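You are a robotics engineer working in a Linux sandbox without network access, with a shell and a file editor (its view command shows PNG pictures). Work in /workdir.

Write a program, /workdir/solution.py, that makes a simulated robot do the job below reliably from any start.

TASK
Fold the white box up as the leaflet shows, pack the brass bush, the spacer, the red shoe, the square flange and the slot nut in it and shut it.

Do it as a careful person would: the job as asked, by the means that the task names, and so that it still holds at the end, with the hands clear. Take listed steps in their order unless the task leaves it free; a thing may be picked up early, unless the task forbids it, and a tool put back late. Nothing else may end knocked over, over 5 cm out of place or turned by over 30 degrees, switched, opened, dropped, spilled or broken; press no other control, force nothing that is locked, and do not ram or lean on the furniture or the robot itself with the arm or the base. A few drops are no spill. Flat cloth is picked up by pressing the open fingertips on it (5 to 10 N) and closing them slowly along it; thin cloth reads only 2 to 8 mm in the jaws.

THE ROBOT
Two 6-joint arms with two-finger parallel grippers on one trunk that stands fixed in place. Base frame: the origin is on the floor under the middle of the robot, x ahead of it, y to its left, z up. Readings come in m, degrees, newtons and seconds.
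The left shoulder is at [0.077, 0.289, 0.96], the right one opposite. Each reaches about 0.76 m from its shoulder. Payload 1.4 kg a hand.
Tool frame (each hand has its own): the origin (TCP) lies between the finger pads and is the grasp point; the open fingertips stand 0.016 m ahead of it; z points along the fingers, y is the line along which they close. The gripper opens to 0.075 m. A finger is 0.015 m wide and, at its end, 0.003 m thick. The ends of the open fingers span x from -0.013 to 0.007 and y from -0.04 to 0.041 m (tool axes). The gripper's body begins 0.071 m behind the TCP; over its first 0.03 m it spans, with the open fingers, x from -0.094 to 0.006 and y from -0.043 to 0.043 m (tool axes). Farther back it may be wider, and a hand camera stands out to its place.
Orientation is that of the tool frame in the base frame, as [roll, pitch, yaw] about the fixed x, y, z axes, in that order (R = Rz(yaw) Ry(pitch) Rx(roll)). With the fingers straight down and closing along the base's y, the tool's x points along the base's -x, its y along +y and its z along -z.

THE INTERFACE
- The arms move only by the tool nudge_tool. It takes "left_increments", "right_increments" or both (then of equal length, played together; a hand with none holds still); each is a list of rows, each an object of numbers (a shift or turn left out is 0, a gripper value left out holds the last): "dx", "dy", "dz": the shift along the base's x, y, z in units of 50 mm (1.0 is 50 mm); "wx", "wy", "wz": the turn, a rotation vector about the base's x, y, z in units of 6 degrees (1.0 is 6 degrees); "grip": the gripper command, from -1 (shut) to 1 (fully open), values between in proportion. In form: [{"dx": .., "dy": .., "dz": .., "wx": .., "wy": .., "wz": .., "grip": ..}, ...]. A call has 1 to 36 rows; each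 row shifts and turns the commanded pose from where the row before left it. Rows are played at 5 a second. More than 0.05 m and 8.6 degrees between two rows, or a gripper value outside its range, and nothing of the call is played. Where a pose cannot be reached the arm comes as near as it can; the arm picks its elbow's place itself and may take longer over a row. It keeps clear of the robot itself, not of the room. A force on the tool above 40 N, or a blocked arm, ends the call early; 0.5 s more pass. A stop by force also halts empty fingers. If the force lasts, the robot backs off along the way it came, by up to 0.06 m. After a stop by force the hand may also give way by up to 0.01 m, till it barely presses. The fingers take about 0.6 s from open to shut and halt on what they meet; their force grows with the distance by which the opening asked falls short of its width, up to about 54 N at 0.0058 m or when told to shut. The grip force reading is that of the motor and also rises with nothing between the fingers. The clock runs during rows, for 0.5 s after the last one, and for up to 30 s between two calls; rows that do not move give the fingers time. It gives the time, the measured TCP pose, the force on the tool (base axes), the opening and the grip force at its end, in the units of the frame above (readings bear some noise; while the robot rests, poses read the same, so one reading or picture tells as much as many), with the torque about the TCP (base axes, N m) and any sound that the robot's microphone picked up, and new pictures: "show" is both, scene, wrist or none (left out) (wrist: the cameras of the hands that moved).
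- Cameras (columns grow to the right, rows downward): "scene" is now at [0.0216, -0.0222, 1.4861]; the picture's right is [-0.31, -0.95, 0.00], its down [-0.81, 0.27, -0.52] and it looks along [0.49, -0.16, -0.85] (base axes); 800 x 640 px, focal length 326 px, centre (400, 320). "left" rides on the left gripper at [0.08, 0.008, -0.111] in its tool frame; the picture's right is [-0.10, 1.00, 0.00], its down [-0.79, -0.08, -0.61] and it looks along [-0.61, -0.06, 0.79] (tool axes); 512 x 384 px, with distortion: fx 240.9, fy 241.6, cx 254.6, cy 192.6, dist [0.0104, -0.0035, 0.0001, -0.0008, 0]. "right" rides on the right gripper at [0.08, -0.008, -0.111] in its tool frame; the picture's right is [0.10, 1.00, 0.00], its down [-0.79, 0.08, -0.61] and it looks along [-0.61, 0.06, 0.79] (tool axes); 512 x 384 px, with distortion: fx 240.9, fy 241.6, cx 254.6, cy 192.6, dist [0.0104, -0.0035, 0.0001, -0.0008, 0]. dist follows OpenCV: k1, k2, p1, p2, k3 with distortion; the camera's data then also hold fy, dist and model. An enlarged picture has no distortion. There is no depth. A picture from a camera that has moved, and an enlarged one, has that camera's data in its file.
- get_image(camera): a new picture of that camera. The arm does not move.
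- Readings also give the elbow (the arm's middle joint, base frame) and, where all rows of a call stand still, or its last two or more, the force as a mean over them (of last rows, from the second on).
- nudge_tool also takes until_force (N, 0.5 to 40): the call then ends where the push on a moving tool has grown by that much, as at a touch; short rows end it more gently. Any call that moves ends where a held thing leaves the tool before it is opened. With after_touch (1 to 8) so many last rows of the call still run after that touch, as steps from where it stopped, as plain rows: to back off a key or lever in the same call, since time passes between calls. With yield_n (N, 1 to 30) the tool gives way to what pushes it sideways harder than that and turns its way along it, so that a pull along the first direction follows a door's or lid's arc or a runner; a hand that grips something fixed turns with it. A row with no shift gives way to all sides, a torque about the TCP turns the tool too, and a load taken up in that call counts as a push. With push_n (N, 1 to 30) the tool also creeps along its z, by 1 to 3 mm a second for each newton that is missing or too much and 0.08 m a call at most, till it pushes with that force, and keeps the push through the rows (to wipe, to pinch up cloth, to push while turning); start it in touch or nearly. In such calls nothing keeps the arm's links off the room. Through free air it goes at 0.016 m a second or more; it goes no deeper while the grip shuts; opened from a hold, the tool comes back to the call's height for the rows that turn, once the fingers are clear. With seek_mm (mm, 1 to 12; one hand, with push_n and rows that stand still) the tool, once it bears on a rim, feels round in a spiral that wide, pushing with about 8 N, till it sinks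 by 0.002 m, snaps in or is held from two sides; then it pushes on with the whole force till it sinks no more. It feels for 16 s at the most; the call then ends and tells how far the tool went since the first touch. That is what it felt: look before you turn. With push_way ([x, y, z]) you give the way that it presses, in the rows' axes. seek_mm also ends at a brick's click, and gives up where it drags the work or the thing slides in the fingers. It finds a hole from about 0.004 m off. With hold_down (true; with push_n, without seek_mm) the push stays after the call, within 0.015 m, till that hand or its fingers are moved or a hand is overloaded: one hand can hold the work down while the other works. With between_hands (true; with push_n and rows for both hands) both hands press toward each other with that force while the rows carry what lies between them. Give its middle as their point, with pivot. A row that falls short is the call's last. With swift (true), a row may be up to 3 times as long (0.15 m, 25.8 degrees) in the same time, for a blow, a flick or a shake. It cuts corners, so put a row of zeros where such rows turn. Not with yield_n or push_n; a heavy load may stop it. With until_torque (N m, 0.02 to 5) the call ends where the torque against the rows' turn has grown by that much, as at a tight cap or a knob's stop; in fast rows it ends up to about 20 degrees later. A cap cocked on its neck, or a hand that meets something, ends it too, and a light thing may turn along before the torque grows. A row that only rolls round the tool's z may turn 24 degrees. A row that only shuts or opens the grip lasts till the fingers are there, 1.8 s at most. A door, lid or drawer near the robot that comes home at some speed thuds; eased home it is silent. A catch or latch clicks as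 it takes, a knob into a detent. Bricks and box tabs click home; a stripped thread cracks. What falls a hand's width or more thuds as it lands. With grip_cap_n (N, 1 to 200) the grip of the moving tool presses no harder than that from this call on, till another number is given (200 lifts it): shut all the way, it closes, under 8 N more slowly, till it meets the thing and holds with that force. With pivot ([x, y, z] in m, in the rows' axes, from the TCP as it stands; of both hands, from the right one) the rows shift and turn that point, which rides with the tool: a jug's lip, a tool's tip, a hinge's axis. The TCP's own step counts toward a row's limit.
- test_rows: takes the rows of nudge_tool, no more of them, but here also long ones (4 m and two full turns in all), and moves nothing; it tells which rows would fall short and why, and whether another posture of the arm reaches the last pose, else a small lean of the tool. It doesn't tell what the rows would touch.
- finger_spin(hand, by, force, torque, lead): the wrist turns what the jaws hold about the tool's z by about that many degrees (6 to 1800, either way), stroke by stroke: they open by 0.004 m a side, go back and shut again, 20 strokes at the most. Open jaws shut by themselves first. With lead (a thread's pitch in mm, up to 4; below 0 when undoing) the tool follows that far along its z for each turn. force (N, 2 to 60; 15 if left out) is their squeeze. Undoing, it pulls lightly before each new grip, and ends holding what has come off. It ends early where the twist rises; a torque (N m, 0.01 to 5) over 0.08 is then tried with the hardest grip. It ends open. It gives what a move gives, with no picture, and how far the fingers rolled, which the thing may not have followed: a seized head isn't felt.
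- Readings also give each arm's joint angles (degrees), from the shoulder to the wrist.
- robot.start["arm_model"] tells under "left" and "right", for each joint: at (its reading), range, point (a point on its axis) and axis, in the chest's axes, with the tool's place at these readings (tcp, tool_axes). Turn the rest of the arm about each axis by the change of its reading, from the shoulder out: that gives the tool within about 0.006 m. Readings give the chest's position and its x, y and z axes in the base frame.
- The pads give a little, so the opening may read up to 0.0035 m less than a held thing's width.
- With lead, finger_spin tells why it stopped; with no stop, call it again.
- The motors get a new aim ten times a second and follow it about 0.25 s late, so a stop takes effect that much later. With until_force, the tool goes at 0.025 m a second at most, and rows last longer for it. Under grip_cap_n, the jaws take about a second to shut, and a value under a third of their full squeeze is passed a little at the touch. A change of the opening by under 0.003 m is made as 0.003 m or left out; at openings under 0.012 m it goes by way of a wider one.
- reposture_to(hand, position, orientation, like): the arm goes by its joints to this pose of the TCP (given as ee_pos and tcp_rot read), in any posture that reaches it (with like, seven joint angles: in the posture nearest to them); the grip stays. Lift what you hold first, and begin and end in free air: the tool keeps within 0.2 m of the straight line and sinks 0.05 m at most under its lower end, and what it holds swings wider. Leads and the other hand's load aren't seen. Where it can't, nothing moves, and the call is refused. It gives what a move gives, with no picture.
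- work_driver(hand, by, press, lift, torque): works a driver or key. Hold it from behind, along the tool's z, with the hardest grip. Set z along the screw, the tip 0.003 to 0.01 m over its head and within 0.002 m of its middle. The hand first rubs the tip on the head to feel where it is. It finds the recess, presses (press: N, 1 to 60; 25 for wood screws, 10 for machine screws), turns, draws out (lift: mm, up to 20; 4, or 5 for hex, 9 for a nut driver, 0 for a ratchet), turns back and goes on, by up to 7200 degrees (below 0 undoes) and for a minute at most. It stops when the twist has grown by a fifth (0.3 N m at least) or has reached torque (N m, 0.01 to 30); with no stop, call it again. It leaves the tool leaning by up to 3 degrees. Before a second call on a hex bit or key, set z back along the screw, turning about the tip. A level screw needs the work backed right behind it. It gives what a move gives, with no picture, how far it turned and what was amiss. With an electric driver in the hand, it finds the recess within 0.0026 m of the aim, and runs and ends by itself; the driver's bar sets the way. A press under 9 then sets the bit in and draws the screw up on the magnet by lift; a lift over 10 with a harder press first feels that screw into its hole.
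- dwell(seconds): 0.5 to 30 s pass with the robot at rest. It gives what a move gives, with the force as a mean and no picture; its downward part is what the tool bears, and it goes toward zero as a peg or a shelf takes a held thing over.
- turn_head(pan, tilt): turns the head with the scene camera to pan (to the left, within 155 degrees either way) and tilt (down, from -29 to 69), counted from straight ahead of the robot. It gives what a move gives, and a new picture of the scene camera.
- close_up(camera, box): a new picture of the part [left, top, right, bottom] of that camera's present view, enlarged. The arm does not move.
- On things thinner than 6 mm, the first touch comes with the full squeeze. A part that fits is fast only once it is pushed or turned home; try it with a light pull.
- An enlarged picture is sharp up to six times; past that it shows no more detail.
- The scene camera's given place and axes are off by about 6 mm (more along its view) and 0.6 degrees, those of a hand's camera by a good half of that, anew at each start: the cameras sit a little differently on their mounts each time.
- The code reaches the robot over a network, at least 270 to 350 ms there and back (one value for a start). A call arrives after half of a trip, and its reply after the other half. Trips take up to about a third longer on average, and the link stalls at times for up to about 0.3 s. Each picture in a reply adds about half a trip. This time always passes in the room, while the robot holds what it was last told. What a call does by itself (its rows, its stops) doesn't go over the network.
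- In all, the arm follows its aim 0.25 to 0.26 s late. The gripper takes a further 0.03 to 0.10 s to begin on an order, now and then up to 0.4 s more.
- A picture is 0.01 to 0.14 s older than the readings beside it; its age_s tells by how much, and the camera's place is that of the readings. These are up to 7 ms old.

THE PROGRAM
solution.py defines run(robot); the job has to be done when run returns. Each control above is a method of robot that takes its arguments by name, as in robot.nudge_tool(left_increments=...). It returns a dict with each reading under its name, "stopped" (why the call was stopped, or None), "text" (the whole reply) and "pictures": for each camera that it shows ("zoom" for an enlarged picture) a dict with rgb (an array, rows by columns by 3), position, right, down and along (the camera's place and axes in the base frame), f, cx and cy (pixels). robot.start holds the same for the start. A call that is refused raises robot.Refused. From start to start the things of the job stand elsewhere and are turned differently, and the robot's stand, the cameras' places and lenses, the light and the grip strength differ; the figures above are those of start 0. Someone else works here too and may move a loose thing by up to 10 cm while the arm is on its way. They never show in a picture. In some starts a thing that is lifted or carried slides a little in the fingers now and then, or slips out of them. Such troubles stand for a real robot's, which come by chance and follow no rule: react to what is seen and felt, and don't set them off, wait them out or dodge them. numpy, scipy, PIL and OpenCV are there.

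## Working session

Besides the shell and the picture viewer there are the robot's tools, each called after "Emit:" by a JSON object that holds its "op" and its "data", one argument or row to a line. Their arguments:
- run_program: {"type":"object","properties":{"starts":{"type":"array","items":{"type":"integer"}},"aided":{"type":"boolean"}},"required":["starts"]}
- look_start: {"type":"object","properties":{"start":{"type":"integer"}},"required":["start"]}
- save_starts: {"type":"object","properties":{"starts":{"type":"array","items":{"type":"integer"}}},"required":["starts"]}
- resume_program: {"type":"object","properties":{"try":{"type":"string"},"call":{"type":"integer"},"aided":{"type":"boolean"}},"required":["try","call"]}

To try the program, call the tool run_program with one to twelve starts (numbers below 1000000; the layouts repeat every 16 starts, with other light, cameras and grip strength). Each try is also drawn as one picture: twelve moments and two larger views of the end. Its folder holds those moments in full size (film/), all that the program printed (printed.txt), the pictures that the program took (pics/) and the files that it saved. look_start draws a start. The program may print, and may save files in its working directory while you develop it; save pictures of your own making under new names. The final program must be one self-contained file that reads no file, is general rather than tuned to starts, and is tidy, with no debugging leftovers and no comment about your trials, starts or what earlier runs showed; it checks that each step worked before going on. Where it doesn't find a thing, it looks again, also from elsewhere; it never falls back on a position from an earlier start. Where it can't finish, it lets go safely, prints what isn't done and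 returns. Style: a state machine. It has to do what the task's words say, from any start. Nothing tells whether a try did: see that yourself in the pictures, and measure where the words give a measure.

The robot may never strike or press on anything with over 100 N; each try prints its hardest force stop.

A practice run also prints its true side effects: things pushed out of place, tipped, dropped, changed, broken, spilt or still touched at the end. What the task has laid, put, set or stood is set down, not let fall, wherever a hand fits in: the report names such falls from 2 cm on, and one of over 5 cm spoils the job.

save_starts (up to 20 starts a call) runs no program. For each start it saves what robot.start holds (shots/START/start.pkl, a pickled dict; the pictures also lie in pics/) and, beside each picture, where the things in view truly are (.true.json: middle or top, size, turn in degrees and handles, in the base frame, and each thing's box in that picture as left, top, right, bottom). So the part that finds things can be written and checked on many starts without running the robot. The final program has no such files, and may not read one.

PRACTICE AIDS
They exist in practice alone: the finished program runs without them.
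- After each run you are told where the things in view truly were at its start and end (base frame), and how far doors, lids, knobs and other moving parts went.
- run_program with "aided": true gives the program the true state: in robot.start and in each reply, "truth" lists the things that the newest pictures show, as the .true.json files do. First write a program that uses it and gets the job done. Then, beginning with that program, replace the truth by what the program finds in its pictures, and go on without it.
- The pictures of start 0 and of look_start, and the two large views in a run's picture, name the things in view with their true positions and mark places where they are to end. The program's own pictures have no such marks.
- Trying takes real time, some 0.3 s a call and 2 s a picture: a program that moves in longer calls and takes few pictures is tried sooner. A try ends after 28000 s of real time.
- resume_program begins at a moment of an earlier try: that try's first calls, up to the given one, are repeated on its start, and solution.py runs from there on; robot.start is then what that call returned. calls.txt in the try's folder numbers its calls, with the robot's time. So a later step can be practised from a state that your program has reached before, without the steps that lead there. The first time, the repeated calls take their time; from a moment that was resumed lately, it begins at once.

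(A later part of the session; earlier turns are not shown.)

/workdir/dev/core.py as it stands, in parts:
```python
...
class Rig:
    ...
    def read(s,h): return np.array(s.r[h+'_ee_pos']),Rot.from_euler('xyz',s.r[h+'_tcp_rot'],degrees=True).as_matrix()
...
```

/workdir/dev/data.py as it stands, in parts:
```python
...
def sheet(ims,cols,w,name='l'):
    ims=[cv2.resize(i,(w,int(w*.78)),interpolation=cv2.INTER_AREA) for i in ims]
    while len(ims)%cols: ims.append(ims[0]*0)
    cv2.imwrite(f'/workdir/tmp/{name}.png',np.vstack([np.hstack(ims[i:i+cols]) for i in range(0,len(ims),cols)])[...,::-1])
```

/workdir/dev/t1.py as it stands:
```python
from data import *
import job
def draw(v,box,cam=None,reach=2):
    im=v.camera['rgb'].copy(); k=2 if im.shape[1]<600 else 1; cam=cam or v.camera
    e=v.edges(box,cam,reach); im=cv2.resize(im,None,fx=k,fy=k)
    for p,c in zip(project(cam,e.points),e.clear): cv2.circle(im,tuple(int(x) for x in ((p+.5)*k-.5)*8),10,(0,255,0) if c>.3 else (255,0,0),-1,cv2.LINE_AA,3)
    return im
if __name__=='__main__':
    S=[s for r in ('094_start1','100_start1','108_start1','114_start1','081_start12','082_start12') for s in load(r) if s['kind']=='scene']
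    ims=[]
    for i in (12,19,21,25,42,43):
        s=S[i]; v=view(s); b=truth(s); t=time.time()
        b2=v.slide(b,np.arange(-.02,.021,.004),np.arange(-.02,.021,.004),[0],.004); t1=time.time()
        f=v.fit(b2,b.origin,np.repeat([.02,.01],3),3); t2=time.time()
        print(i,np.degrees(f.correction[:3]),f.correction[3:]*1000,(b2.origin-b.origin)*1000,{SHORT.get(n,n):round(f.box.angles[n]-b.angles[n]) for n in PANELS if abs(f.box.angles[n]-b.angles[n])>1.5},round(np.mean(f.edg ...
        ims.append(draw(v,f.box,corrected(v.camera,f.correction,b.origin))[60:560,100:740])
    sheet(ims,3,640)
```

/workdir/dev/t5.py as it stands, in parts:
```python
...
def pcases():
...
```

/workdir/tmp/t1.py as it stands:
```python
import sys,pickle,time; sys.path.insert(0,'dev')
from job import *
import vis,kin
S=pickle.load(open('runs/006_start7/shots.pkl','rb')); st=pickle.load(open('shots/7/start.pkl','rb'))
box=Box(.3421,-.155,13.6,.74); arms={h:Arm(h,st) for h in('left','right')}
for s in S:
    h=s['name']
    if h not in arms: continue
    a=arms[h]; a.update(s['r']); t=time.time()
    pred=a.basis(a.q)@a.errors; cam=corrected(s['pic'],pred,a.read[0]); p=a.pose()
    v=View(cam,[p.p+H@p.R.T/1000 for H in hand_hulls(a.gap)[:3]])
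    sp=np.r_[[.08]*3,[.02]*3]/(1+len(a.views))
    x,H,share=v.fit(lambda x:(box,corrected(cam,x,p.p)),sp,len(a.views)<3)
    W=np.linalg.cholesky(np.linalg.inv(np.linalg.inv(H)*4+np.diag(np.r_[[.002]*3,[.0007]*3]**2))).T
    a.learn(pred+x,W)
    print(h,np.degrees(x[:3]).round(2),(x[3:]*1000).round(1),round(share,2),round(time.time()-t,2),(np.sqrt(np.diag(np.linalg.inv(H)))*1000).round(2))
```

```bash
cd /workdir/dev; cat src/e_job.py
```

```text
# ------------------------------------------------------------------------------------------ skills

class Hands(Eyes):
    """What the hands can do to the box and the parts."""

    carried = goal = None

    def off_place(self, slack):
        x, y, _ = self.box.origin - self.goal.origin
        return max(-x / 0.008, x / 0.015, abs(y) / 0.015, abs(self.box.yaw - self.goal.yaw) / 4) > slack

    def posture(self, arm, options, needs):
        """The first of the options for which the arm easily reaches all ways that needs(option) gives."""
        margins = []
        for option in options:
            margins.append(arm.margin(needs(option)))
            if margins[-1] > 12:
                return option
        if max(margins) < 0:
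            raise Setback(f"the {arm.name} arm cannot reach the box")
        return options[int(np.argmax(margins))]

    def inward(self, arm, lean):
        """Jaws across the box, fingers leaning from the arm's own end of the box toward its middle."""
        own = Y if arm is self.left else -Y
        return tilt(-own, lean) @ hanging(own)

    def approach(self, arm, way):
        """Travels to a way over the box and looks at the box from there."""
        self.travel(arm, way, rest=2, grip_cap_n=200)
        self.locate(arm)

    def calibrate(self, arm, spots):
        """Learns the arm's errors from hand camera pictures of the blank, taken at (x, y, z, orientation)."""
        for *point, R in spots:
            way = self.box.way(vec(*point), R, fingertip(R), gap=OPEN)
            if arm.margin([way]) > 3:
                self.travel(arm, way, rest=2)
                self.check_hand(arm)
        self.park(arm)

    def touch(self, arm, way, heights, y=0.0):
        """Lowers a fingertip through heights and on to the card, till the arm bears on it; learns the height there."""
        step = arm.give(way(CARD), 7)
        ways = [way(height) for height in heights]
        for depth in 1.6 * step - 1.5 + np.clip(step, 1.2, 3) * np.arange(6):
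            self.move(arm, [*ways, way(CARD - depth)], rest=1)
            ways = []
            if arm.effort()[2] < -10 * arm.vigour:
                return arm.feel(self.table + CARD / 1000, y)
        raise Setback(f"the {arm.name} hand does not find the card")

    def hold(self, arm, x, y, push=18):
        """Pins the card to the table with the shut fingers."""
        def way(R, height, push=0):
            return self.box.way(vec(x, y, height), R, fingertip(R), -push * Z, 0)

        options = [tilt(X, ahead) @ self.inward(arm, lean) for lean in (43, 35) for ahead in (0, 12, 24)]
        R = self.posture(arm, options, lambda R: [way(R, 0), way(R, 90)])
        self.approach(arm, way(R, 90))
        deep = way(R, CARD - max(arm.give(way(R, CARD), 9), 4))
        self.move(arm, [way(R, 15), way(R, 8), deep, deep, way(R, CARD - 1, push)])
        if push > 10:
            arm.feel(self.table + CARD / 1000)

    def clamp(self):
        """Holds the box by pinching the front wall with the left hand, one finger standing on the floor."""
        def way(R, height, gap, push=0):
            return self.box.way(vec(0, 78, height), R, fingertip(R), -push * Z, gap)

        arm = self.left
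        R = self.posture(arm, [ahead(lean) for lean in (18, 26, 34)], lambda R: [way(R, 0, 0), way(R, 90, 0)])
        self.approach(arm, way(R, 90, 36))
        self.move(arm, [way(R, 35, 36), way(R, 30, 24), way(R, 8, 24), way(R, 6, 0)], rest=4, grip_cap_n=10)
        if not 6 < arm.gap < 14:
            raise Setback("the front wall is not in the jaws")
        self.move(arm, [way(R, 5, 0, 3), way(R, 5, 0, 15)])

    def unclamp(self):
        arm = self.left
        self.move(arm, [Way(arm.aim.p + 0.002 * Z, arm.aim.R, gap) for gap in (0, 0, 24)], rest=3)
        self.move(arm, [Way(arm.aim.p + self.box.R @ step / 1000, arm.aim.R) for step in (vec(0, 2, 56), vec(0, 110, 85))],
                  grip_cap_n=200)

    def drag(self, pivot, shift, spin):
        """Draws the blank along with the right fingertips: by a shift, and by a turn about one of its points."""
        def way(R, share, height=CARD - 0.3, push=0, pull=0):
            box, soon = (self.box.moved(pivot, part * shift, part * spin) for part in (share, share + 0.01))
            spot = vec(0, -240 if spin else -100, height)
            force = pull * unit(soon.place(spot) - box.place(spot)) @ box.R - push * Z
            return box.way(spot, R, fingertip(R), force, 0)

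        arm = self.right
        options = [turn(Z, heading) @ ahead(lean) for lean in (0, 14, 28) for heading in (0, 25, -25)]
        R = self.posture(arm, options, lambda R: [way(R, share, height) for share in (0, 1) for height in (0, 70)])
        self.travel(arm, way(R, 0, 70))
        self.touch(arm, functools.partial(way, R, 0), (15, 8))
        self.move(arm, [way(R, 0, push=15)] + [way(R, share, push=15, pull=8) for share in np.linspace(0, 1, 9)],
                  step=10, rest=2)
        self.move(arm, [way(R, 1, push=15)], rest=1)
        self.rise(arm, 70)

    def rocking(self, flap, R, behind, rock, gap, push=17, height=CARD - 0.3, jaws=None, brace=0):
        """The way at which one finger stands behind a crease and the hand is rocked so that the other is lifted."""
        rocked, foot = tilt(flap.out, rock) @ R, flap.hinge * (1, 1, 0) - behind * flap.out + height * Z
        tip = fingertip(rocked, -np.sign(R[:, 1] @ flap.out) * gap / 2)
        return self.box.way(foot, rocked, tip, -push * Z - brace * flap.out, jaws)

    def curl(self, arm, flap, R, angle):
        """Bends a flap farther with one hand, by one stroke.

        One finger stands on the card behind the crease and the other is drawn against the flap. The hand
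        rocks on the standing finger, which lifts the flap by its edge. A flap that is steep enough slides
        on the finger, and the closing jaws take it over.
        """
        length = flap.length
        outer, overhangs = np.sign(R[:, 1] @ flap.out), self.box.place(flap.hinge + length * flap.out)[0] < self.edge - 0.005
        rock = min(angle - 55, 12) if angle > 55 else -6 if overhangs else -4
        behind = min(OPEN * cos(rock) - 6 - length * cos(angle), flap.room)
        way = functools.partial(self.rocking, flap, R, behind)
        most = min(40, 30 + 2 * angle, np.degrees(np.arcsin(min((length - 14) / behind, 1))))
        most = next((rock for rock in np.arange(most, 14, -3) if arm.margin([way(rock, 60), way(rock, 30)]) > 2), 14)
        self.touch(arm, lambda height: way(rock, OPEN, 0, height, OPEN), (length * sin(angle) + 25, 14, 8), -outer * OPEN / 2)
        self.move(arm, [way(rock, OPEN)], rest=1)
        foot, free = (self.box.local(arm.finger(side * OPEN / 2)) for side in (-outer, outer))
        rock, behind = max(rock, np.degrees((free - foot)[2] / OPEN)) + 0.5, (flap.hinge - foot) @ flap.out
        push = 17 + np.clip(arm.give(way(rock, OPEN), 10) - 5, 0, 4)
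        way = functools.partial(self.rocking, flap, R, behind, brace=flap.brace, push=push)
        contact, least = length * sin(angle - rock) - behind * sin(rock), max(behind - length + 12, 16)
        touch = min(behind * cos(rock) + length * cos(angle - rock), OPEN)
        with contextlib.suppress(Slip):
            self.move(arm, [way(rock, touch)] * 3 + [way(rock, touch, jaws=touch - (7 if angle < 45 else 3))], rest=3,
                      grip_cap_n=11 if angle < 15 or angle > 35 and flap.brace > 1 else 8)
            span = arm.gap - length * cos(angle - rock) if angle < 45 else behind
            rocks = np.linspace(rock, most, 8)[1:]
            lifts = np.minimum((contact + span * sin(rocks)) / length, 1)
            gaps = np.maximum(span * cos(rocks) + length * np.sqrt(1 - lifts ** 2), least)
            stroke = list(zip(rocks, gaps))
            if lifts[-1] > 0.85:
                stroke += [(most, gap) for gap in np.linspace(gaps[-1], least, 5)[1:]]
            stroke = stroke[:1] + [(rock, gap) for rock, gap in stroke[1:] if flap.press
                                   or gap > span * cos(rock) + length * cos(flap.peak - rock)]
            rock, gap = stroke[-1]
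            self.move(arm, [way(*step, jaws=step[1] - 6) for step in stroke], rest=1, holding=True)
            if flap.press and not flap.brace > 1 and behind > 2 - length * cos(flap.peak) and arm.gap < least + 6:
                point = flap.hinge + (length - 12) * (cos(flap.peak) * flap.out + sin(flap.peak) * Z) + CARD / 2 * Z
                self.move(arm, [self.box.way(point, R, fingertip(R, outer * gap / 2), -flap.press * Z)], rest=2, swing=5)
                self.move(arm, [way(rock, gap, push=10, brace=0)], swing=5)
        way = functools.partial(way, brace=0)
        self.move(arm, [way(rock, opening, push=8, jaws=opening) for opening in np.arange(OPEN, arm.gap - 1, -12)[::-1]]
                  + [way(rock, OPEN, push=0, jaws=OPEN), way(rock / 2, OPEN, push=0, height=length + 10)], grip_cap_n=200)

    def sweep(self, arm, flap, R, first):
        """Takes a flap whose edge is up over to its peak with one finger: first by its edge, then by its back.

        The front wall is heaved up on the way, which puts the greater load on the lower of the top strip's creases.
        """
        out, length = flap.out, flap.length
        under, start = np.clip(length * sin(first) - 4, 3, 14), max(first - 10, 0)

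        def way(angle, push=0, clear=0, height=0):
            heave = flap.heave * np.interp(angle, (5, 50, 100, 125, 150), (0, 0.5, 1, 0.75, 0.45))
            hinge, hand = flap.hinge + WALL * ((cos(heave) - 1) * out + sin(heave) * Z), tilt(out, heave / 2 - 8) @ R
            along, behind = cos(angle) * out + sin(angle) * Z, sin(angle) * out - cos(angle) * Z
            point = hinge + length * along - under * Z if angle < 90 else (
                hinge + (length - np.interp(angle, (100, 150), (13, 7))) * along)
            against = out if angle < 90 else behind
            point = np.maximum(point + CARD / 2 * behind + clear * against, (-np.inf, -np.inf, -1.5)) + height * Z
            return self.box.way(point, hand, fingertip(hand, np.sign(R[:, 1] @ out) * OPEN / 2), -push * against, OPEN)

        self.move(arm, [way(start, 0, 6 + first / 8, height) for height in (35, 9, 1.5, 0)])
        self.move(arm, [way(angle, 6 if 35 < angle < 75 else 5) for angle in (start, *np.arange(start, flap.peak, 10))],
                  step=15, rest=1)
        self.move(arm, [way(flap.peak, flap.press)], rest=2)
        self.move(arm, [way(angle, 0, 4) for angle in np.linspace(flap.peak - 10, set_after(flap.peak) - 15, 6)])
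        self.rise(arm, 50)

    def bend(self, arm, name, stroke, options, done):
        """Works on a flap, stroke by stroke, until done() holds."""
        def way(R, rock, height):
            return self.box.way(flap.hinge + height * Z, tilt(flap.out, rock) @ R, fingertip(R), gap=OPEN)

        flap = FLAPS[name]
        R = self.posture(arm, options, lambda R: [way(R, -8, 0), way(R, 26, 15)])
        for _ in range(8):
            if done():
                return R
            self.approach(arm, arm.above(way(R, 0, 0), 75))
            if self.off_place(3):
                raise Setback("the box has left its place")
            if not done():
                stroke(arm, flap, R, self.box.slope(name))
        raise Setback(f"the {name} does not stay bent")

    def is_set(self, name, slack=0):
        """Whether a flap keeps the angle that it needs; of a side, the ears must have given way as well."""
        ears = [abs(self.box.angles[f"{name} {end} ear"]) for end in ("front", "back") if name in SIDES]
        return self.box.slope(name) > FLAPS[name].enough - slack and (not ears or max(ears) > 27 - slack)

    def fold_ear(self, arm, side, end, peak):
        """Takes an ear round, first with the outer finger, then with the inner one, and pinches it against its side."""
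        name, lean = f"{side} {end} ear", self.box.angles[side]
        outward, hinge, flat = PANELS[side].out, PANELS[name].hinge, PANELS[name].out
        root = hinge + 16 * (cos(lean) * outward + sin(lean) * Z)
        inward = cos(lean) * Z - sin(lean) * outward

        def way(R, angle, finger, clear=0, height=0, radius=37):
            along, behind = cos(angle) * flat + sin(angle) * inward, sin(angle) * flat - cos(angle) * inward
            point, gap = root + radius * along + (clear + 3 + 4 * sin(angle)) * behind, 50 if finger > 0 else 70
            point[2] = root[2] + height
            return self.box.way(point, R, fingertip(R, finger * np.sign(R[:, 1] @ outward) * gap / 2), gap=gap)

        def pinch(R, gap):
            return self.box.way(root - 34 * flat - max(gap - 6, 0) / 2 * outward, R, fingertip(R), gap=gap)

        def upright(R, height, away=0):
            point = height * Z + (85 + away) * outward + 45 * flat
            return self.box.way(point, R, fingertip(R, np.sign(R[:, 1] @ outward) * 35), gap=70)

        first = self.box.angles[name]
        options = [tilt(-outward, tip) @ self.inward(arm, lean) for tip in (6, 0, -6) for lean in (40, 30, 45)]
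        R = self.posture(arm, options, lambda R: [way(R, first, 1, 18, 65), way(R, first, 1, 18), pinch(R, 0),
                                                  way(R, 15, -1, radius=70), way(R, 90, -1, 10, 65)])
        self.approach(arm, way(R, first, 1, 18, 65))
        self.move(arm, [way(R, first, 1, 18)] * 2 + [way(R, angle, 1) for angle in np.linspace(first, 105, 9)]
                  + [way(R, 70, 1), way(R, 20, 1, radius=70)], step=15)
        self.move(arm, [way(R, 15, -1, radius=70)] + [way(R, angle, -1) for angle in range(35, 141, 15)], step=15)
        self.move(arm, [pinch(R, CARD + 40 * np.tan(np.radians(180 - peak)))], rest=4)
        self.move(arm, [way(R, angle, -1) for angle in (150, 135, 120, 100, 75)])
        self.rise(arm, 55)
        self.move(arm, [upright(R, 71, 25), upright(R, 36, 25), upright(R, 36), upright(R, 36), upright(R, 36, 25)])
        self.rise(arm, 45)
        self.expect(**{name: set_after(peak)})

    def on_lid(self, R, swing, reach, gap=0, push=0, away=0, backing=0):
        """The way at which the right hand's front finger pushes the lid, which has swung up this far with the back."""
        along, behind, back = turn(-X, swing) @ -Y, turn(-X, swing) @ -Z, min(swing, 90)
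        edge = PANELS["back"].hinge + WALL * (sin(back) * Z - cos(back) * Y) + LID * along + 2 * behind
        point = edge - (LID - reach) * turn(-X, max(swing, 73)) @ -Y - away * Y
        point[2] = max(point[2], 8)
        way = self.box.way(point, R, fingertip(R, gap / 2 + 2), -push * behind, gap)
        return way._replace(load=way.load + self.box.way(point, R, fingertip(R, -gap / 2), backing * Y).load)

    def route(self, name, targets):
        """An arm and a grip that can take a part to the first possible of the targets, or None.

        A target is a place and the headings that the hand may have there.
        """
        part, spot, edges = PARTS[name], self.parts[name], self.box.edges()
        others = np.vstack([self.box.place(edges[edges[:, 2] > 8]), vec(self.edge, self.line, self.table) + NEIGHBOURS,
                            *(crown(other, at) for other, at in self.parts.items() if other != name)])

        def best(arm, place, headings, lean, gap, room):
            ways = {heading: grip(place, heading, lean, min(gap, OPEN)) for heading in headings}
            scores = {heading: min(clearance(way, others) - room, 8) for heading, way in ways.items()}
            scores = {heading: min(score, arm.margin([ways[heading], arm.above(ways[heading], 70)]) - 3)
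                      for heading, score in scores.items() if score > 0}
            return max((heading for heading in scores if scores[heading] > 0), key=scores.get, default=None)

        @functools.cache
        def taking(arm, lean, across):
            ray = spot.p - arm.points[0]
            radial = np.degrees(np.arctan2(ray[1], ray[0]))
            headings = radial + vec(0, 25, -25, 50, -50, 75, -75) if part.round else (
                radial + wrap(spot.yaw + across - radial, 180) + vec(0, 180, -180))
            return best(arm, spot.p, headings, lean, part.span(across) + 22, 2)

        for (place, headings), lean, across, arm in itertools.product(
                targets, (21, 28, 35, 41, 47), (0,) if part.round else (0, 90), self.arms):
            heading = taking(arm, lean, across)
            if heading is not None:
                final = best(arm, place, headings, lean, part.span(across) + 8, -1)
                if final is not None:
                    return arm, lean, across, heading, place, final
        return None

    def transfer(self, name, targets):
        """Moves a part to one of the targets; false if none can be reached."""
        route = self.route(name, targets)
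        if not route:
            return False
        arm, lean, across, heading, place, final = route
        part, before = PARTS[name], self.parts[name]
        wide = min(part.span(across) + 22, OPEN)
        self.travel(arm, arm.above(grip(before.p, heading, lean, wide), 70), rest=2, grip_cap_n=200)
        for height in (28, 0):
            spot = self.find_part(name, arm)
            if np.linalg.norm(spot.p - before.p) > 0.025:
                raise Setback(f"the {name} has been moved")
            taking = grip(spot.p, heading + (0 if part.round else wrap(spot.yaw - before.yaw, 90)), lean, wide)
            self.move(arm, [arm.above(taking, height + 25), arm.above(taking, height)], step=15, rest=2)
        self.move(arm, [taking._replace(gap=0)], rest=4)
        if arm.gap < 10:
            raise Setback(f"the {name} is not in the jaws")
        self.carried = arm, taking._replace(gap=None)
        self.move(arm, [arm.above(self.carried[1], 64)], holding=True)
        laying = grip(place, final, lean, None)
        self.travel(arm, arm.above(laying, 64), holding=True)
        self.set_down(arm, laying)
        self.parts[name] = Spot(place, final - across)
        return True

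    def set_down(self, arm, way):
        self.move(arm, [arm.above(way, 30), arm.above(way, -1)], step=15, rest=2, holding=True)
        self.carried = None
        self.move(arm, [arm.aim._replace(gap=arm.gap + 10)], rest=3)
        self.rise(arm, 70)

    def let_go(self):
        """Puts back a part that is still in the jaws, opens the hands and lifts them clear."""
        if self.carried:
            (arm, way), self.carried = self.carried, None
            if arm.gap > 10:
                self.rise(arm, max(1000 * (way.p - arm.aim.p)[2] + 64, 5))
                self.travel(arm, arm.above(way, 64))
                self.set_down(arm, way)
        for arm in self.arms:
            height = 1000 * (arm.aim.p[2] - self.table)
            if height < 150:
                self.move(arm, [arm.aim._replace(gap=arm.gap + 14, load=np.zeros(6))], rest=2, grip_cap_n=200)
                self.rise(arm, max(120 - height, 40))

    def set_aside(self, names, places):
        """Moves one of these parts to the first of the places that is free."""
        for name in names:
            free = [place for place in places if all(
                np.linalg.norm((place - at.p)[:2]) > 0.006 + (PARTS[name].length + PARTS[other].length) / 1900
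                for other, at in self.parts.items() if other != name)]
            if self.transfer(name, [(place, (0, -20, 20, -40)) for place in free]):
                return
        raise Setback(f"no hand can move the {names[0]}")
```

```bash
cd /workdir/dev; cat src/f_job.py; cat t5.py data.py layout.py; cat ../solution.py
```

```text
# ------------------------------------------------------------------------------------------ states

class Job(Hands):
    """The states of the job. Each does one step and returns the next state."""

    def survey(self):
        """Finds the blank, the free part of the table and the parts, and picks where to work."""
        for arm in self.arms:
            self.park(arm)
        self.find_table()
        self.goal = Box(np.clip(0.41, self.edge + 0.088, self.edge + 0.18), min(-0.11, self.line - 0.26), 2,
                        self.box.origin[2])
        self.calibrate(self.right, [(x, y, 110, turn(Z, heading) @ ahead(lean)) for x, y, heading, lean in (
            (-60, -120, 0, 0), (-60, -60, 50, 15), (-90, -40, -30, 15))])
        level = self.box.R.T
        self.calibrate(self.left, [(x, y, 120, level @ turn(Z, heading) @ ahead(lean)) for x, y, heading, lean in (
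            (-30, 260, -80, 10), (-90, 190, -45, 20), (-20, 180, -70, 35), (-130, 150, -15, 25))])
        return self.inspect

    def inspect(self):
        """Looks at the box and the parts with the arms out of the way, and picks the step that is due."""
        for arm in self.arms:
            self.park(arm)
        self.locate()
        bent = self.box.angles
        if bent["front"] < 80:
            self.find_parts()
            if self.in_the_way():
                return self.make_room
            if self.off_place(1 if bent["far"] < 25 else 1.6):
                return self.place_blank
            steps = ((self.measured, self.measure),
                     (all(self.is_set(side, 6) for side in SIDES), self.fold_sides),
                     (min(bent["far front ear"], bent["near front ear"]) > 65, self.fold_front_ears),
                     (self.is_set("top"), self.crease_inner),
                     (bent["front"] > 7, self.raise_front),
                     (False, self.roll_front))
        elif self.box.slope("back") > 172:
            return None
        elif self.box.slope("back") > 60:
            return self.shut
        else:
            self.find_parts()
            steps = ((not self.off_place(1.6), self.place_blank),
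                     (min(bent["far back ear"], bent["near back ear"]) > 76, self.fold_back_ears),
                     (all(self.is_set(name, 3) for name in LID_FLAPS), self.fold_lid_flaps),
                     (all(map(self.packed, PARTS)), self.pack),
                     (False, self.shut))
        return next(state for done, state in steps if not done)

    def in_the_way(self):
        return sorted((name for name, spot in self.parts.items() if spot.p[1] < self.goal.origin[1] + 0.232),
                      key=lambda name: -self.parts[name].p[1])

    def packed(self, name):
        return np.all(np.abs(self.box.local(crown(name, self.parts[name])) - (0, -7, 20)) < (75, 70, 25))

    def make_room(self):
        """Sets a part aside that stands where the blank is to be folded."""
        rows = np.arange(self.goal.origin[1] + 0.245, self.line - 0.01, 0.075)[:2]
        places = [vec(x, y, self.table) for y in rows for x in self.edge + 0.036 + 0.012 * np.arange(26)]
        self.set_aside(self.in_the_way(), sorted(places, key=lambda place: abs(place[0] - 0.42) + place[1]))
        return self.inspect

    def place_blank(self):
        """Drags the blank to where both arms reach it, or turns it there about a pinned point."""
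        pivot = vec(0, 60 if self.box.angles["front"] < 45 else 15, 0)
        shift, spin = self.goal.place(pivot) - self.box.place(pivot), self.goal.yaw - self.box.yaw
        if np.linalg.norm(shift) > 0.02 or abs(spin) < 3:
            self.drag(pivot, shift, 0)
        else:
            self.hold(self.left, *pivot[:2], 4)
            self.drag(pivot, 0 * shift, spin)
            self.rise(self.left, 80)
        return self.inspect

    def measure(self):
        """Learns the errors of both arms in the postures in which they will work."""
        right, left = (functools.partial(self.inward, arm) for arm in (self.right, self.left))
        self.calibrate(self.right, [
            (0, -230, 90, right(0)), (-90, -200, 80, tilt(-X, 10) @ right(5)), (-90, -60, 110, right(20)),
            (90, -60, 110, tilt(X, 12) @ right(25)), (0, -270, 90, tilt(Y, 15) @ ahead(15))])
        self.calibrate(self.left, [
            (-40, 140, 110, tilt(-Y, 10) @ ahead(15)), (-90, 130, 100, left(10)), (0, 100, 110, left(25)),
            (90, 110, 110, tilt(X, 20) @ left(25)), (0, 80, 100, tilt(-Y, 35) @ ahead(15)),
            (-60, 40, 100, turn(Z, 40) @ left(25)), (0, 150, 80, ahead(25))])
        self.measured = True
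        return self.inspect

    def fold_sides(self):
        """Curls both sides up, then presses them flat, so that they spring back to upright."""
        arm = self.right
        for side in SIDES:
            self.bend(arm, side, self.curl, [self.inward(arm, lean) for lean in (10, 20, 0)],
                      lambda: self.box.angles[side] > 58)
        self.park(arm)
        self.hold(self.left, 0, 66)
        for side in SIDES:
            self.bend(arm, side, self.sweep, [self.inward(arm, lean) for lean in (28, 20, 38)], lambda: self.is_set(side))
        self.rise(self.left, 80)
        return self.inspect

    def fold_front_ears(self):
        self.hold(self.right, 0, -60)
        for side in SIDES:
            if self.box.angles[side + " front ear"] < 70:
                self.fold_ear(self.left, side, "front", 152)
        self.rise(self.right, 80)
        return self.inspect

    def crease_inner(self):
        """Curls the edge of the inner wall off the table, and by it folds the inner wall over onto the front wall."""
        arm, least = self.left, min(self.box.slope("top") + 3, 10)
        self.hold(self.right, 0, -60)
        R = self.bend(arm, "top", self.curl, [ahead(lean) for lean in (15, 22, 30, 38)], lambda: self.box.slope("top") > least)
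        self.sweep(arm, FLAPS["top"], R, self.box.slope("top") + self.box.angles["front"])
        self.rise(self.right, 80)
        self.expect(front=12, top=68, inner=8)
        return self.inspect

    def raise_front(self):
        """Lifts the front wall by the inner wall, so that a finger can get under it."""
        def way(option, front, gap, clear=0, pull=0):
            base, share = option
            lean = min(self.box.slope("top"), 74) - 90 + share * front
            R = tilt(Y, lean) @ base
            foot = PANELS["front"].hinge + WALL * (cos(front) * Y + sin(front) * Z)
            return self.box.way(foot + (28 + clear) * (cos(lean) * Z - sin(lean) * Y), R, fingertip(R),
                                pull * (cos(front) * Z - sin(front) * Y), gap)

        arm = self.left
        self.hold(self.right, 0, -32)
        options = [(ahead(lean), share) for share in (0.8, 0.6, 0.4) for lean in (18, 26, 34)]
        option = self.posture(arm, options, lambda option: [way(option, 0, 40, 60), way(option, 0, 40), way(option, 48, 40)])
        self.approach(arm, way(option, 0, 40, 60))
        self.move(arm, [way(option, 0, 40), way(option, 0, 0)], rest=4, grip_cap_n=20)
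        self.move(arm, [way(option, front, None, pull=2) for front in (10, 20, 30, 40, 48)], rest=2)
        self.move(arm, [way(option, 35, None), way(option, 22, None)] + [way(option, 22, 40)] * 3
                  + [way(option, 22, 40, 45)], grip_cap_n=200)
        self.rise(arm, 25)
        self.rise(self.right, 80)
        self.expect(front=20)
        return self.inspect

    def roll_front(self):
        """Pushes the front wall up, rolls the inner wall down over the ears and squeezes its tabs into the slots."""
        def way(base, y, height, gap, push=4, slant=45, down=0, jaws=None):
            R = tilt(-Y, slant) @ base
            return self.box.way(vec(0, y, height), R, fingertip(R, gap / 2), -push * Y - down * Z, gap if jaws is None else jaws)

        arm = self.left
        self.hold(self.right, 0, -60)
        base = self.posture(arm, [ahead(lean) for lean in (10, 18, 26, 34)], lambda R: [
            way(R, 130, 3, OPEN), way(R, 81, 38, OPEN), way(R, 83, 5, 10, slant=0), way(R, 83, 80, 30, slant=0)])
        self.approach(arm, way(base, 150, 75, OPEN, 0))
        self.move(arm, [way(base, y, height, OPEN, push) for y, height, push in (
            (146, 12, 0), (143, 1, 0), (127, 1, 1), (118, 5, 4), (110, 16, 4), (102, 26, 4), (92, 32, 4), (81, 35, 4))],
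            step=15, rest=2)
        if self.box.local(arm.finger(OPEN / 2))[1] > 102:
            raise Setback("the front wall has not come up")
        self.move(arm, [way(base, 82, 35, gap, 3) for gap in (66, 58, 50, 43)])
        self.move(arm, [way(base, 83, height, gap, 3, slant, down) for slant, gap, height, down in (
            (33, 39, 31, 1), (20, 36, 26, 3), (10, 33, 22, 6), (0, 30, 17, 10))], swing=5)
        self.move(arm, [way(base, 83, 17, gap, 1, 0, 7) for gap in (26, 26, 25)])
        heard = self.clicks
        for cap in (6, 4, 8):
            self.move(arm, [way(base, 84, 13, 24, 0, 0)] * 2 + [way(base, 83, 14, 10, 0, -2, jaws=0)], rest=4, grip_cap_n=200)
            self.move(arm, [way(base, 83, 11, 10, 0, 0, 8, jaws=0)], rest=5, grip_cap_n=cap)
            if self.clicks > heard:
                break
        else:
            raise Setback("the tabs have not clicked home")
        self.move(arm, [way(base, 90, 25, 24, 0, 0)], grip_cap_n=200)
        self.rise(arm, 80)
        self.rise(self.right, 80)
        self.expect(front=90, top=85, inner=94, far=90, near=90, **{side + " front ear": 90 for side in SIDES})
        return self.inspect

    def fold_back_ears(self):
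        self.clamp()
        for side in SIDES:
            if self.box.angles[side + " back ear"] < 80:
                self.fold_ear(self.right, side, "back", 156)
        self.unclamp()
        return self.inspect

    def fold_lid_flaps(self):
        """Sets the wings so far in that they enter by themselves; the tuck keeps its spring, which holds the lid."""
        name = next(name for name in LID_FLAPS if not self.is_set(name))
        options = [ahead(lean) for lean in (10, 18, 26)] if name == "tuck" else [
            self.inward(self.right, lean) for lean in (0, 10, -10)]
        self.bend(self.right, name, self.curl, options, lambda: self.is_set(name))
        return self.inspect

    def pack(self):
        """Lays one more part in the box; one that no hand can bring there is first fetched nearer."""
        waiting = [name for name in PARTS if not self.packed(name)]
        for name in waiting:
            headings = self.box.yaw + (vec(0, 12, -12) if PARTS[name].round else vec(0))
            if self.transfer(name, [(self.box.place(vec(*PARTS[name].slot, CARD)), headings)]):
                return self.inspect
        self.set_aside(waiting, [self.box.place(vec(x, y, 0)) for y in (160, 200) for x in (-20, 30, -50)])
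        return self.inspect

    def shut(self):
        """Takes the lid over until the wings are in, and holds it there with the right hand."""
        arm, light = self.right, self.box.slope("back") < 112
        if light:
            self.clamp()
        if self.box.slope("back") < 18:
            self.lift_lid()
        rest = min(self.box.slope("back"), 140)
        R = self.posture(arm, [tilt(Y, 34) @ ahead(lean) for lean in (10, 0, 20, 30)],
                         lambda R: [self.on_lid(R, swing, 118) for swing in (rest, 89, 150)])
        start = self.on_lid(R, rest, 118, away=30)
        self.travel(arm, arm.above(start, 70))
        self.move(arm, [start] + [self.on_lid(R, swing, 118, push=int(swing > 90)) for swing in np.arange(rest, 113, 6)],
                  step=15, rest=1)
        if light:
            self.unclamp()
        self.move(arm, [self.on_lid(R, swing, 118, push=1) for swing in np.arange(max(rest, 115), 141, 5)], step=15)
        self.move(arm, [self.on_lid(R, 142, 60, gap, 2) for gap in (0, 15, 30, 45, 60, OPEN, OPEN)]
                  + [self.on_lid(R, 155, reach, OPEN, 2) for reach in (58, 67)], step=10, rest=2)
        self.expect(back=90, lid=61, **{side + " back ear": 90 for side in SIDES})
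        self.locate()
        return self.tuck_in

    def lift_lid(self):
        """Lifts the lid by its far wing, so that a finger can get under it."""
        def way(R, angle, gap, height=0):
            along, up = sin(angle) * Z - cos(angle) * Y, cos(angle) * Z + sin(angle) * Y
            return self.box.way(PANELS["back"].hinge + 79 * X + 150 * along + 22 * up + height * Z, R, vec(0, 0, 8), gap=gap)

        arm, first = self.right, self.box.angles["back"]
        options = [tilt(X, tip) @ self.inward(arm, lean) for tip in (5, 10) for lean in (10, 0, 20)]
        R = self.posture(arm, options, lambda R: [way(R, 0, 30), way(R, 0, 30, 70), way(R, 65, 30), way(R, 65, 30, 50)])
        self.approach(arm, way(R, first, 30, 70))
        self.move(arm, [way(R, first, 30)] * 2 + [way(R, first, 0)], rest=5, grip_cap_n=8)
        self.move(arm, [way(R, angle, None) for angle in np.arange(first + 5, 70, 6)], step=15, rest=1)
        self.move(arm, [way(R, angle, None) for angle in range(60, 30, -6)] + [way(R, 32, 30)] * 3, step=15, grip_cap_n=200)
        self.rise(arm, 90)
        self.park(arm)
        self.expect(back=18, lid=6)
        self.locate()

    def tuck_in(self):
        """The left fingers fold the tuck down by its edge and guide it in, while the right hand presses the lid."""
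        def guide(R, y, z, push=0):
            return self.box.way(vec(0, y, z), R, fingertip(R, -3), -push * Y, 0)

        def straddle(swing, push, backing):
            return self.on_lid(tilt(Y, 0.8 * (155 - swing)) @ base, swing, 67 + 0.15 * (swing - 155), OPEN, push, 0, backing)

        arm, swing, base = self.left, np.clip(self.box.slope("back"), 146, 160), self.box.R.T @ self.right.aim.R
        crease = PANELS["back"].hinge + WALL * Z + LID * turn(-X, swing) @ -Y
        slopes = np.linspace(swing + self.box.angles["tuck"], 275, 7)
        path = [crease + FLAPS["tuck"].length * turn(-X, slope) @ -Y - 13 * Z for slope in slopes]
        R = self.posture(arm, [tilt(-Y, 25) @ ahead(lean) for lean in (18, 26, 34)],
                         lambda R: [guide(R, 120, 110), guide(R, 60, 55)])
        self.travel(arm, guide(R, path[0][1] + 25, path[0][2]))
        self.move(arm, [guide(R, y, z, push) for (_, y, z), push in zip(path, np.linspace(0, 3, 7))], step=8, rest=2,
                  along=[straddle(swing + 3, push, push - 1) for push in np.linspace(2, 3.5, 7)])
        self.move(arm, [guide(R, y, z, 3) for y, z in ((58, 64), (61, 60), (64, 59), (69, 59))], step=8, rest=2,
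                  along=[straddle(swing, 6, 2.5) for swing in (163, 167, 171, 174)])
        self.move(arm, [guide(R, 78, 60), guide(R, 95, 66)], along=[straddle(174, 4, 1), straddle(175, 4, 0)])
        self.move(self.right, [straddle(180, 5, 0)], rest=3)
        self.rise(self.right, 60)
        self.rise(arm, 60)
        self.expect(back=88, lid=92, tuck=88)
        return self.inspect

    def recover(self):
        self.let_go()
        return self.inspect if self.goal else self.survey


def run(robot):
    job, visits = Job(robot), Counter()
    state = job.survey
    while state:
        visits[state.__name__] += 1
        try:
            state = state()
        except Setback as trouble:
            print(f"{state.__name__}: {trouble}")
            state = job.recover
from t2 import *
def tspot(s,n): t=s['T'][n]; return Spot(vec(*t['centre'][:2],t['foot_top_z'][0]),t['yaw'])
def pcases():
    cal={}
    for r in [f'115_start{i}' for i in range(16,24)]+['094_start1','094_start6','094_start8','083_start0','083_start7','093_start0','073_start12','081_start12','114_start1']:
        st=r.split('_')[1]; E,L=LAYOUT[int(st[5:])%16]; prev=None
        for s in load(r):
            v=view(s); b=truth(s)
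            if s['kind'] in('scene','parts','full'):
                c=v.camera['position']
                if st not in cal and s['kind']=='scene': cal[st]=v.fit(b,c,np.repeat([.012,.008],3),.1,np.zeros(6),(14,12,8,6,4,3,2,2)).correction
                if st in cal: v.camera=corrected(v.camera,cal[st],c)
            if s['kind']=='parts' and r[:3]=='115' or s['kind']=='scene' and r[:3] in('114','081','093') or s['kind'] in PARTS:
                key=(s['kind'],[np.round(s['T'][n]['centre'],2).tolist() for n in PARTS if n in s['T']])
                if key!=prev or s['kind'] in PARTS: yield r,s,v,b,E,L
                prev=key
def wood(v,b,E,L):
    P=corners(np.arange(E+.02,E+.33,.015),np.arange(L-.7,L+.04,.015),[.74]); uv=project(v.camera,P)
    ok=v.shows(uv)&np.isinf(b.covers(b.local(v.camera['position']),b.local(P)))
    return np.median([sample(v.tone[...,k],uv[ok]) for k in range(3)],1)
def feat(t): return np.stack([t[...,0]-t[...,1],t[...,2]-t[...,1],t.mean(-1)],-1)
if __name__=='__main__':
    import matplotlib; matplotlib.use('Agg'); import matplotlib.pyplot as plt
    D={}; W=[]
    for r,s,v,b,E,L in pcases():
        w=wood(v,b,E,L); F=feat(v.tone-w); W.append(feat(w)); h=int(s['kind'] in PARTS)
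        for n in PARTS:
            if n not in s['T'] or (h and n!=s['kind']): continue
            sp=tspot(s,n); c=crown(n,sp); m=np.zeros(v.white.shape,'u1'); paint_hull(m,v.camera,np.vstack([c,c-Z*PARTS[n].height/1000]))
            m=cv2.erode(m,np.ones((9,9),'u1'))&(1-v.hidden); f=F[m>0]
            if len(f)>50: D.setdefault((n,h),[]).append(f[np.random.randint(len(f),size=150)])
        for n,P in (('wood',corners(np.arange(E+.02,E+.33,.02),np.arange(L-.7,L-.02,.03),[.74])),('line',corners(np.arange(E+.02,E+.33,.003),[L],[.74])),('card',b.place(corners(np.arange(-80,80,10),np.arange(-250,70,20),[3])))):
            uv=project(v.camera,P); ok=v.shows(uv)
            if n=='wood': ok&=np.isinf(b.covers(b.local(v.camera['position']),b.local(P)))
            D.setdefault((n,h),[]).append(np.stack([sample(F[...,k],uv[ok]) for k in range(3)],1)[:60])
    print('wood',np.percentile(W,[0,10,50,90,100],axis=0).round(2).tolist())
    col={'spacer':'b','square flange':'c','slot nut':'k','brass bush':'olive','red shoe':'r','wood':'orange','line':'yellow','card':'m'}
    fig,ax=plt.subplots(2,2,figsize=(16,11))
    for (n,h),f in D.items():
        f=np.vstack(f); ax[h,0].scatter(f[:,0],f[:,1],s=2,c=col[n],alpha=.4); ax[h,1].scatter(f[:,2],f[:,1],s=2,c=col[n],alpha=.4)
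        print(n,h,len(f),np.percentile(f,[15,50,85],axis=0).T.round(2).tolist())
    [a.grid() for a in ax.flat]; plt.tight_layout(); plt.savefig('../tmp/l.png',dpi=100)
import sys,pickle,glob,os,time
sys.path.insert(0,'/workdir/dev')
import harness
from harness import *
def load(run): return pickle.load(open(f'/workdir/runs/{run}/shots.pkl','rb'))
def view(s):
    v=View(s['cam'],[]); v.hidden=s['hidden']; return v
class Fake: pass
def truth(s):
    d=Dev.__new__(Dev); d.robot=Fake(); d.robot.T=s['T']; d.robot.now={k:s['T'][k] for k in s['now']}
    b=d.true_box(); b.fresh=set(d.angles()); return b
def sheet(ims,cols,w,name='l'):
    ims=[cv2.resize(i,(w,int(w*.78)),interpolation=cv2.INTER_AREA) for i in ims]
    while len(ims)%cols: ims.append(ims[0]*0)
    cv2.imwrite(f'/workdir/tmp/{name}.png',np.vstack([np.hstack(ims[i:i+cols]) for i in range(0,len(ims),cols)])[...,::-1])
LAYOUT={0:(.35,.135),1:(.25,.115),2:(.35,.18),3:(.31,.285),4:(.25,.24),5:(.30,.34),6:(.25,.17),7:(.21,.30),8:(.30,.315),9:(.34,.285),10:(.35,.24),11:(.31,.135),12:(.35,.325),13:(.245,.22),14:(.25,.24),15:(.25,.18)}
import sys; sys.path.insert(0,'/workdir/dev'); import harness
from harness import *
class S(Dev):
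    def survey(s):
        for arm in s.arms: s.park(arm)
        s.table=.74; s.face(vec(.42,-.08,.74))
        s.keep('full',s.scene_view())
        s.box=b=s.true_box(); s.edge,s.line=LAYOUT[int(os.getcwd().split('start')[-1])%16]
        s.keep('scene',s.scene_view(b.place(vec(0,-60,0)),.32))
        s.keep('parts',s.scene_view(vec(s.edge+.17,s.line-.15,.74),.28))
        s.box=None
def run(robot): harness.run(robot,cls=S)
```

```bash
cd /workdir/dev; cat t2.py; python3 - <<'E'
import re
s=open('t5.py').read()
s=s.replace("    import matplotlib; matplotlib.use('Agg'); import matplotlib.pyplot as plt\n","")
i=s.index("    col={")
s=s[:i]+"""    col={'spacer':(0,0,255),'square flange':(0,200,200),'slot nut':(0,0,0),'brass bush':(128,128,0),'red shoe':(255,0,0),'wood':(255,160,0),'line':(0,200,0),'card':(255,0,255)}
    ims=[np.full((500,640,3),255,'u1') for _ in range(4)]
    for (n,h),f in D.items():
        f=np.vstack(f)
        for p in f[:2500]:
            cv2.circle(ims[2*h],(int(320+p[0]*200),int(300-p[1]*200)),0,col[n],-1); cv2.circle(ims[2*h+1],(int(420+p[2]*200),int(300-p[1]*200)),0,col[n],-1)
        print(n,h,len(f),np.percentile(f,[15,50,85],axis=0).T.round(2).tolist())
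    sheet(ims,2,640)
"""
open('t5.py','w').write(s)
E
OMP_NUM_THREADS=1 python3 t5.py
```

```text
from t1 import *
RUNS={'073_start12':0,'075_start12':0,'076_start12':0,'078_start12':0,'081_start12':0,'082_start12':0,'083_start0':0,'093_start0':0,'083_start7':0,'087_start7':0,'094_start1':0,'096_start1':0,'100_start1':0,'102_start1':0,'108_start1':0,'114_start1':0,'094_start8':0,'094_start6':0}
def cases():
    cal={}
    for r in RUNS:
        st=r.split('_')[1]; prev=None
        for s in load(r):
            if s['kind'] not in('scene','left','right'): continue
            v=view(s); b=truth(s)
            if s['kind']=='scene':
                c=v.camera['position']
                if st not in cal:
                    f=v.fit(b,c,np.repeat([.012,.008],3),.1,np.zeros(6),(14,12,8,6,4,3,2,2)); cal[st]=f.correction
                v.camera=corrected(v.camera,cal[st],c)
            if s['box'] is None: continue
            o,y,a=s['box']; prior=Box(o[0],o[1],y,.74,a)
            key=(np.round(b.origin,3).tolist(),{k:round(x) for k,x in b.angles.items()},s['kind'])
            if key==prev: continue
            prev=key
            yield r,s,v,prior,b
def work(s,v,prior):
    if s['kind']=='scene': return prior.origin,vec(.002,.002,.04,.008,.008,.001),.03
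    c=v.camera; tip=c['position']+np.c_[c['right'],c['down'],c['along']]@vec(0,-.015,.149)
    return vec(tip[0],tip[1],.74),vec(.012,.012,.04,.008,.008,.002),.024
def sig(b): a=dict(b.angles); a['top']+=a.pop('inner'); return a
def one(c):
    r,s,v,prior,b=c; about,spread,reach=work(s,v,prior)
    if np.linalg.norm(prior.origin-b.origin)>reach*.9 or abs(prior.yaw-b.yaw)>8: reach=.16 if s['kind']=='scene' else .05
    A,B=sig(prior),sig(b); flaps=list(BENDS) if s['kind']=='scene' else [n for n in BENDS if n in b.fresh and abs(A[n]-B[n])>3]
    if s['kind']!='scene': flaps=[n for n in flaps if not(n.endswith(' ear') and n.split()[0] in flaps)]
    if 0: flaps+=[f'{n} {e} ear' for n in SIDES if n in flaps for e in('front','back') if f'{n} {e} ear' not in flaps]
    t=time.time(); e,m=v.track(prior,about,spread,reach,*(((),flaps) if s['kind']=='scene' else (flaps,))); t=time.time()-t
    p=b.local(about); d=(e.place(p)-about)@b.R*1000; A,B=sig(e),sig(b)
    return r,s['n'],s['kind'],d[:2],e.yaw-b.yaw,{SHORT.get(n,n):(round(sig(prior)[n]),round(B[n]),round(A[n])) for n in A if n in b.fresh and abs(A[n]-B[n])>TOL},m,t,e
TOL=5
if __name__=='__main__':
    import multiprocessing as mp
    cv2.setNumThreads(1); C=list(cases())
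    def g(i): return one(C[i])
    with mp.Pool(2) as P: R=P.map(g,range(len(C)))
    pickle.dump(R,open('/tmp/R.pkl','wb'))
    for k in('scene','left','right'):
        Q=[x for x in R if x[2]==k]; D=np.array([np.r_[x[3],x[4]] for x in Q])
        print(k,len(Q),'med',np.median(abs(D),0),'p90',np.percentile(abs(D),90,axis=0),'max',abs(D).max(0),'angle errs',sum(bool(x[5]) for x in Q),'match',np.percentile([x[6] for x in Q],[0,5,50]).round(2).tolist(),'t',np.percentile([x[7] for x in Q],[50,100]))
    if len(sys.argv)>1:
      for i,x in enumerate(R):
        if x[5] or abs(x[3]).max()>6 or x[6]<.55: print(i,x[0],x[1],x[2],x[3],round(x[4],1),x[5],round(x[6],2))
wood [[nan, nan, nan], [nan, nan, nan], [nan, nan, nan], [nan, nan, nan], [nan, nan, nan]]
spacer 0 4350 [[-0.64, -0.58, -0.24], [0.44, 0.77, 0.82], [-0.78, -0.52, -0.43]]
square flange 0 4050 [[-0.16, -0.15, -0.13], [0.21, 0.29, 0.31], [-0.21, 0.14, 0.19]]
slot nut 0 3450 [[-0.16, -0.14, -0.08], [0.2, 0.29, 0.34], [-1.9, -1.5, -1.13]]
brass bush 0 3150 [[-0.04, -0.01, 0.07], [-0.45, -0.22, -0.0], [-0.93, -0.56, -0.22]]
red shoe 0 3600 [[0.83, 0.95, 0.99], [-0.07, 0.11, 0.15], [-1.13, -0.82, -0.72]]
wood 0 1860 [[-0.01, -0.0, 0.01], [-0.01, 0.01, 0.04], [-0.2, -0.03, 0.08]]
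line 0 631 [[-0.03, -0.02, 0.0], [-0.77, -0.0, 0.03], [-0.34, -0.13, 0.1]]
card 0 1628 [[-0.14, -0.13, -0.11], [0.17, 0.21, 0.23], [-0.11, 0.17, 0.35]]
numpy/_core/fromnumeric.py:3860: RuntimeWarning: Mean of empty slice.
  return _methods._mean(a, axis=axis, dtype=dtype,
numpy/_core/_methods.py:136: RuntimeWarning: invalid value encountered in divide
  ret = um.true_divide(
Traceback (most recent call last):
  File "/workdir/dev/t5.py", line 41, in <module>
    cv2.circle(ims[2*h],(int(320+p[0]*200),int(300-p[1]*200)),0,col[n],-1); cv2.circle(ims[2*h+1],(int(420+p[2]*200),int(300-p[1]*200)),0,col[n],-1)
                         ~~~^^^^^^^^^^^^^^
ValueError: cannot convert float NaN to integer
```

```bash
cd /workdir/dev; sed -i 's/w=wood(v,b,E,L); F=feat/w=wood(v,b,E,L)\n        if np.isnan(w).any(): print("nowood",r,s["n"],s["kind"]); continue\n        F=feat/' t5.py; OMP_NUM_THREADS=1 python3 t5.py 2>&1 | grep -v -i "warn\|ret =\|return _m"; python3 - <<'E'
import sys; sys.path.insert(0,'/workdir/dev')
from t5 import *
C=list(pcases()); print([(r[:3]+r[9:],s['n'],s['kind'][:5]) for r,s,*_ in C])
sheet([s['cam']['rgb'] for r,s,*_ in C if s['kind'] in PARTS][::2][:20],5,320,'m')
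E
```

```text
nowood 094_start8 23 spacer
wood [[0.06, -0.36, 4.47], [0.12, -0.33, 4.65], [0.18, -0.28, 4.8], [0.21, -0.22, 4.92], [0.22, -0.16, 5.12]]
spacer 0 4350 [[-0.64, -0.57, -0.26], [0.47, 0.77, 0.82], [-0.8, -0.52, -0.44]]
square flange 0 4050 [[-0.16, -0.15, -0.12], [0.2, 0.29, 0.31], [-0.24, 0.14, 0.19]]
slot nut 0 3450 [[-0.16, -0.14, -0.09], [0.21, 0.29, 0.34], [-1.91, -1.5, -1.14]]
brass bush 0 3150 [[-0.04, -0.01, 0.07], [-0.45, -0.21, 0.0], [-0.95, -0.55, -0.21]]
red shoe 0 3600 [[0.83, 0.95, 0.99], [-0.07, 0.11, 0.15], [-1.13, -0.82, -0.72]]
wood 0 1860 [[-0.01, -0.0, 0.01], [-0.01, 0.01, 0.04], [-0.2, -0.03, 0.08]]
line 0 631 [[-0.03, -0.02, 0.0], [-0.77, -0.0, 0.03], [-0.34, -0.13, 0.1]]
card 0 1628 [[-0.14, -0.13, -0.11], [0.17, 0.21, 0.23], [-0.11, 0.17, 0.35]]
spacer 1 2250 [[-0.63, -0.54, -0.39], [0.5, 0.71, 0.79], [-1.14, -0.59, -0.39]]
wood 1 2771 [[-0.02, -0.0, 0.02], [-0.01, 0.01, 0.05], [-0.17, 0.02, 0.14]]
line 1 2064 [[-0.05, -0.02, 0.02], [-0.72, -0.17, 0.12], [-0.7, -0.16, 0.01]]
card 1 1050 [[-0.13, -0.12, -0.08], [0.17, 0.19, 0.21], [-0.19, 0.3, 0.42]]
slot nut 1 2100 [[-0.15, -0.1, -0.0], [0.07, 0.23, 0.32], [-1.82, -1.42, -0.94]]
square flange 1 1500 [[-0.15, -0.13, 0.01], [-0.01, 0.23, 0.34], [-0.51, 0.14, 0.39]]
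brass bush 1 1500 [[-0.02, 0.06, 0.11], [-0.62, -0.41, -0.19], [-1.09, -0.62, -0.29]]
red shoe 1 1800 [[0.8, 0.95, 1.04], [-0.12, 0.1, 0.16], [-1.21, -0.75, -0.29]]
[('11516', 6, 'parts'), ('11517', 6, 'parts'), ('11518', 6, 'parts'), ('11519', 6, 'parts'), ('11520', 6, 'parts'), ('11521', 6, 'parts'), ('11522', 6, 'parts'), ('11523', 6, 'parts'), ('0941', 22, 'space'), ('0941', 24, 'space'), ('0941', 36, 'slot '), ('0941', 38, 'slot '), ('0941', 50, 'squar'), ('0941', 52, 'squar'), ('0941', 64, 'brass'), ('0941', 66, 'brass'), ('0946', 24, 'brass'), ('0946', 26, 'brass'), ('0946', 38, 'slot '), ('0946', 40, 'slot '), ('0946', 52, 'red s'), ('0946', 54, 'red s'), ('0946', 73, 'red s'), ('0946', 75, 'red s'), ('0946', 94, 'red s'), ('0946', 96, 'red s'), ('0948', 23, 'space'), ('0948', 25, 'space'), ('0830', 22, 'squar'), ('0830', 24, 'squar'), ('0830', 36, 'slot '), ('0830', 38, 'slot '), ('0830', 50, 'red s'), ('0830', 52, 'red s'), ('0830', 64, 'brass'), ('0830', 66, 'brass'), ('0837', 24, 'space'), ('0837', 26, 'space'), ('0930', 250, 'scene'), ('0930', 395, 'space'), ('0930', 397, 'space'), ('0930', 406, 'scene'), ('0930', 409, 'squar'), ('0930', 411, 'squar'), ('0930', 420, 'scene'), ('0930', 423, 'slot '), ('0930', 425, 'slot '), ('0930', 434, 'scene'), ('08112', 415, 'scene'), ('08112', 419, 'space'), ('08112', 421, 'space'), ('08112', 425, 'scene'), ('08112', 428, 'space'), ('08112', 430, 'space'), ('08112', 439, 'scene'), ('08112', 442, 'space'), ('08112', 444, 'space'), ('08112', 453, 'scene'), ('08112', 456, 'squar'), ('08112', 458, 'squar'), ('08112', 467, 'scene'), ('08112', 470, 'slot '), ('08112', 472, 'slot '), ('08112', 481, 'scene'), ('08112', 484, 'brass'), ('08112', 486, 'brass'), ('08112', 495, 'scene'), ('08112', 498, 'red s'), ('08112', 500, 'red s'),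 ('08112', 509, 'scene'), ('08112', 522, 'scene'), ('08112', 530, 'scene'), ('08112', 541, 'scene'), ('1141', 306, 'scene'), ('1141', 450, 'space'), ('1141', 452, 'space'), ('1141', 461, 'scene'), ('1141', 464, 'squar'), ('1141', 466, 'squar'), ('1141', 475, 'scene'), ('1141', 478, 'slot '), ('1141', 480, 'slot '), ('1141', 488, 'scene'), ('1141', 491, 'slot '), ('1141', 493, 'slot '), ('1141', 502, 'scene'), ('1141', 505, 'brass'), ('1141', 507, 'brass'), ('1141', 516, 'scene'), ('1141', 520, 'red s'), ('1141', 522, 'red s'), ('1141', 531, 'scene'), ('1141', 544, 'scene')]
```

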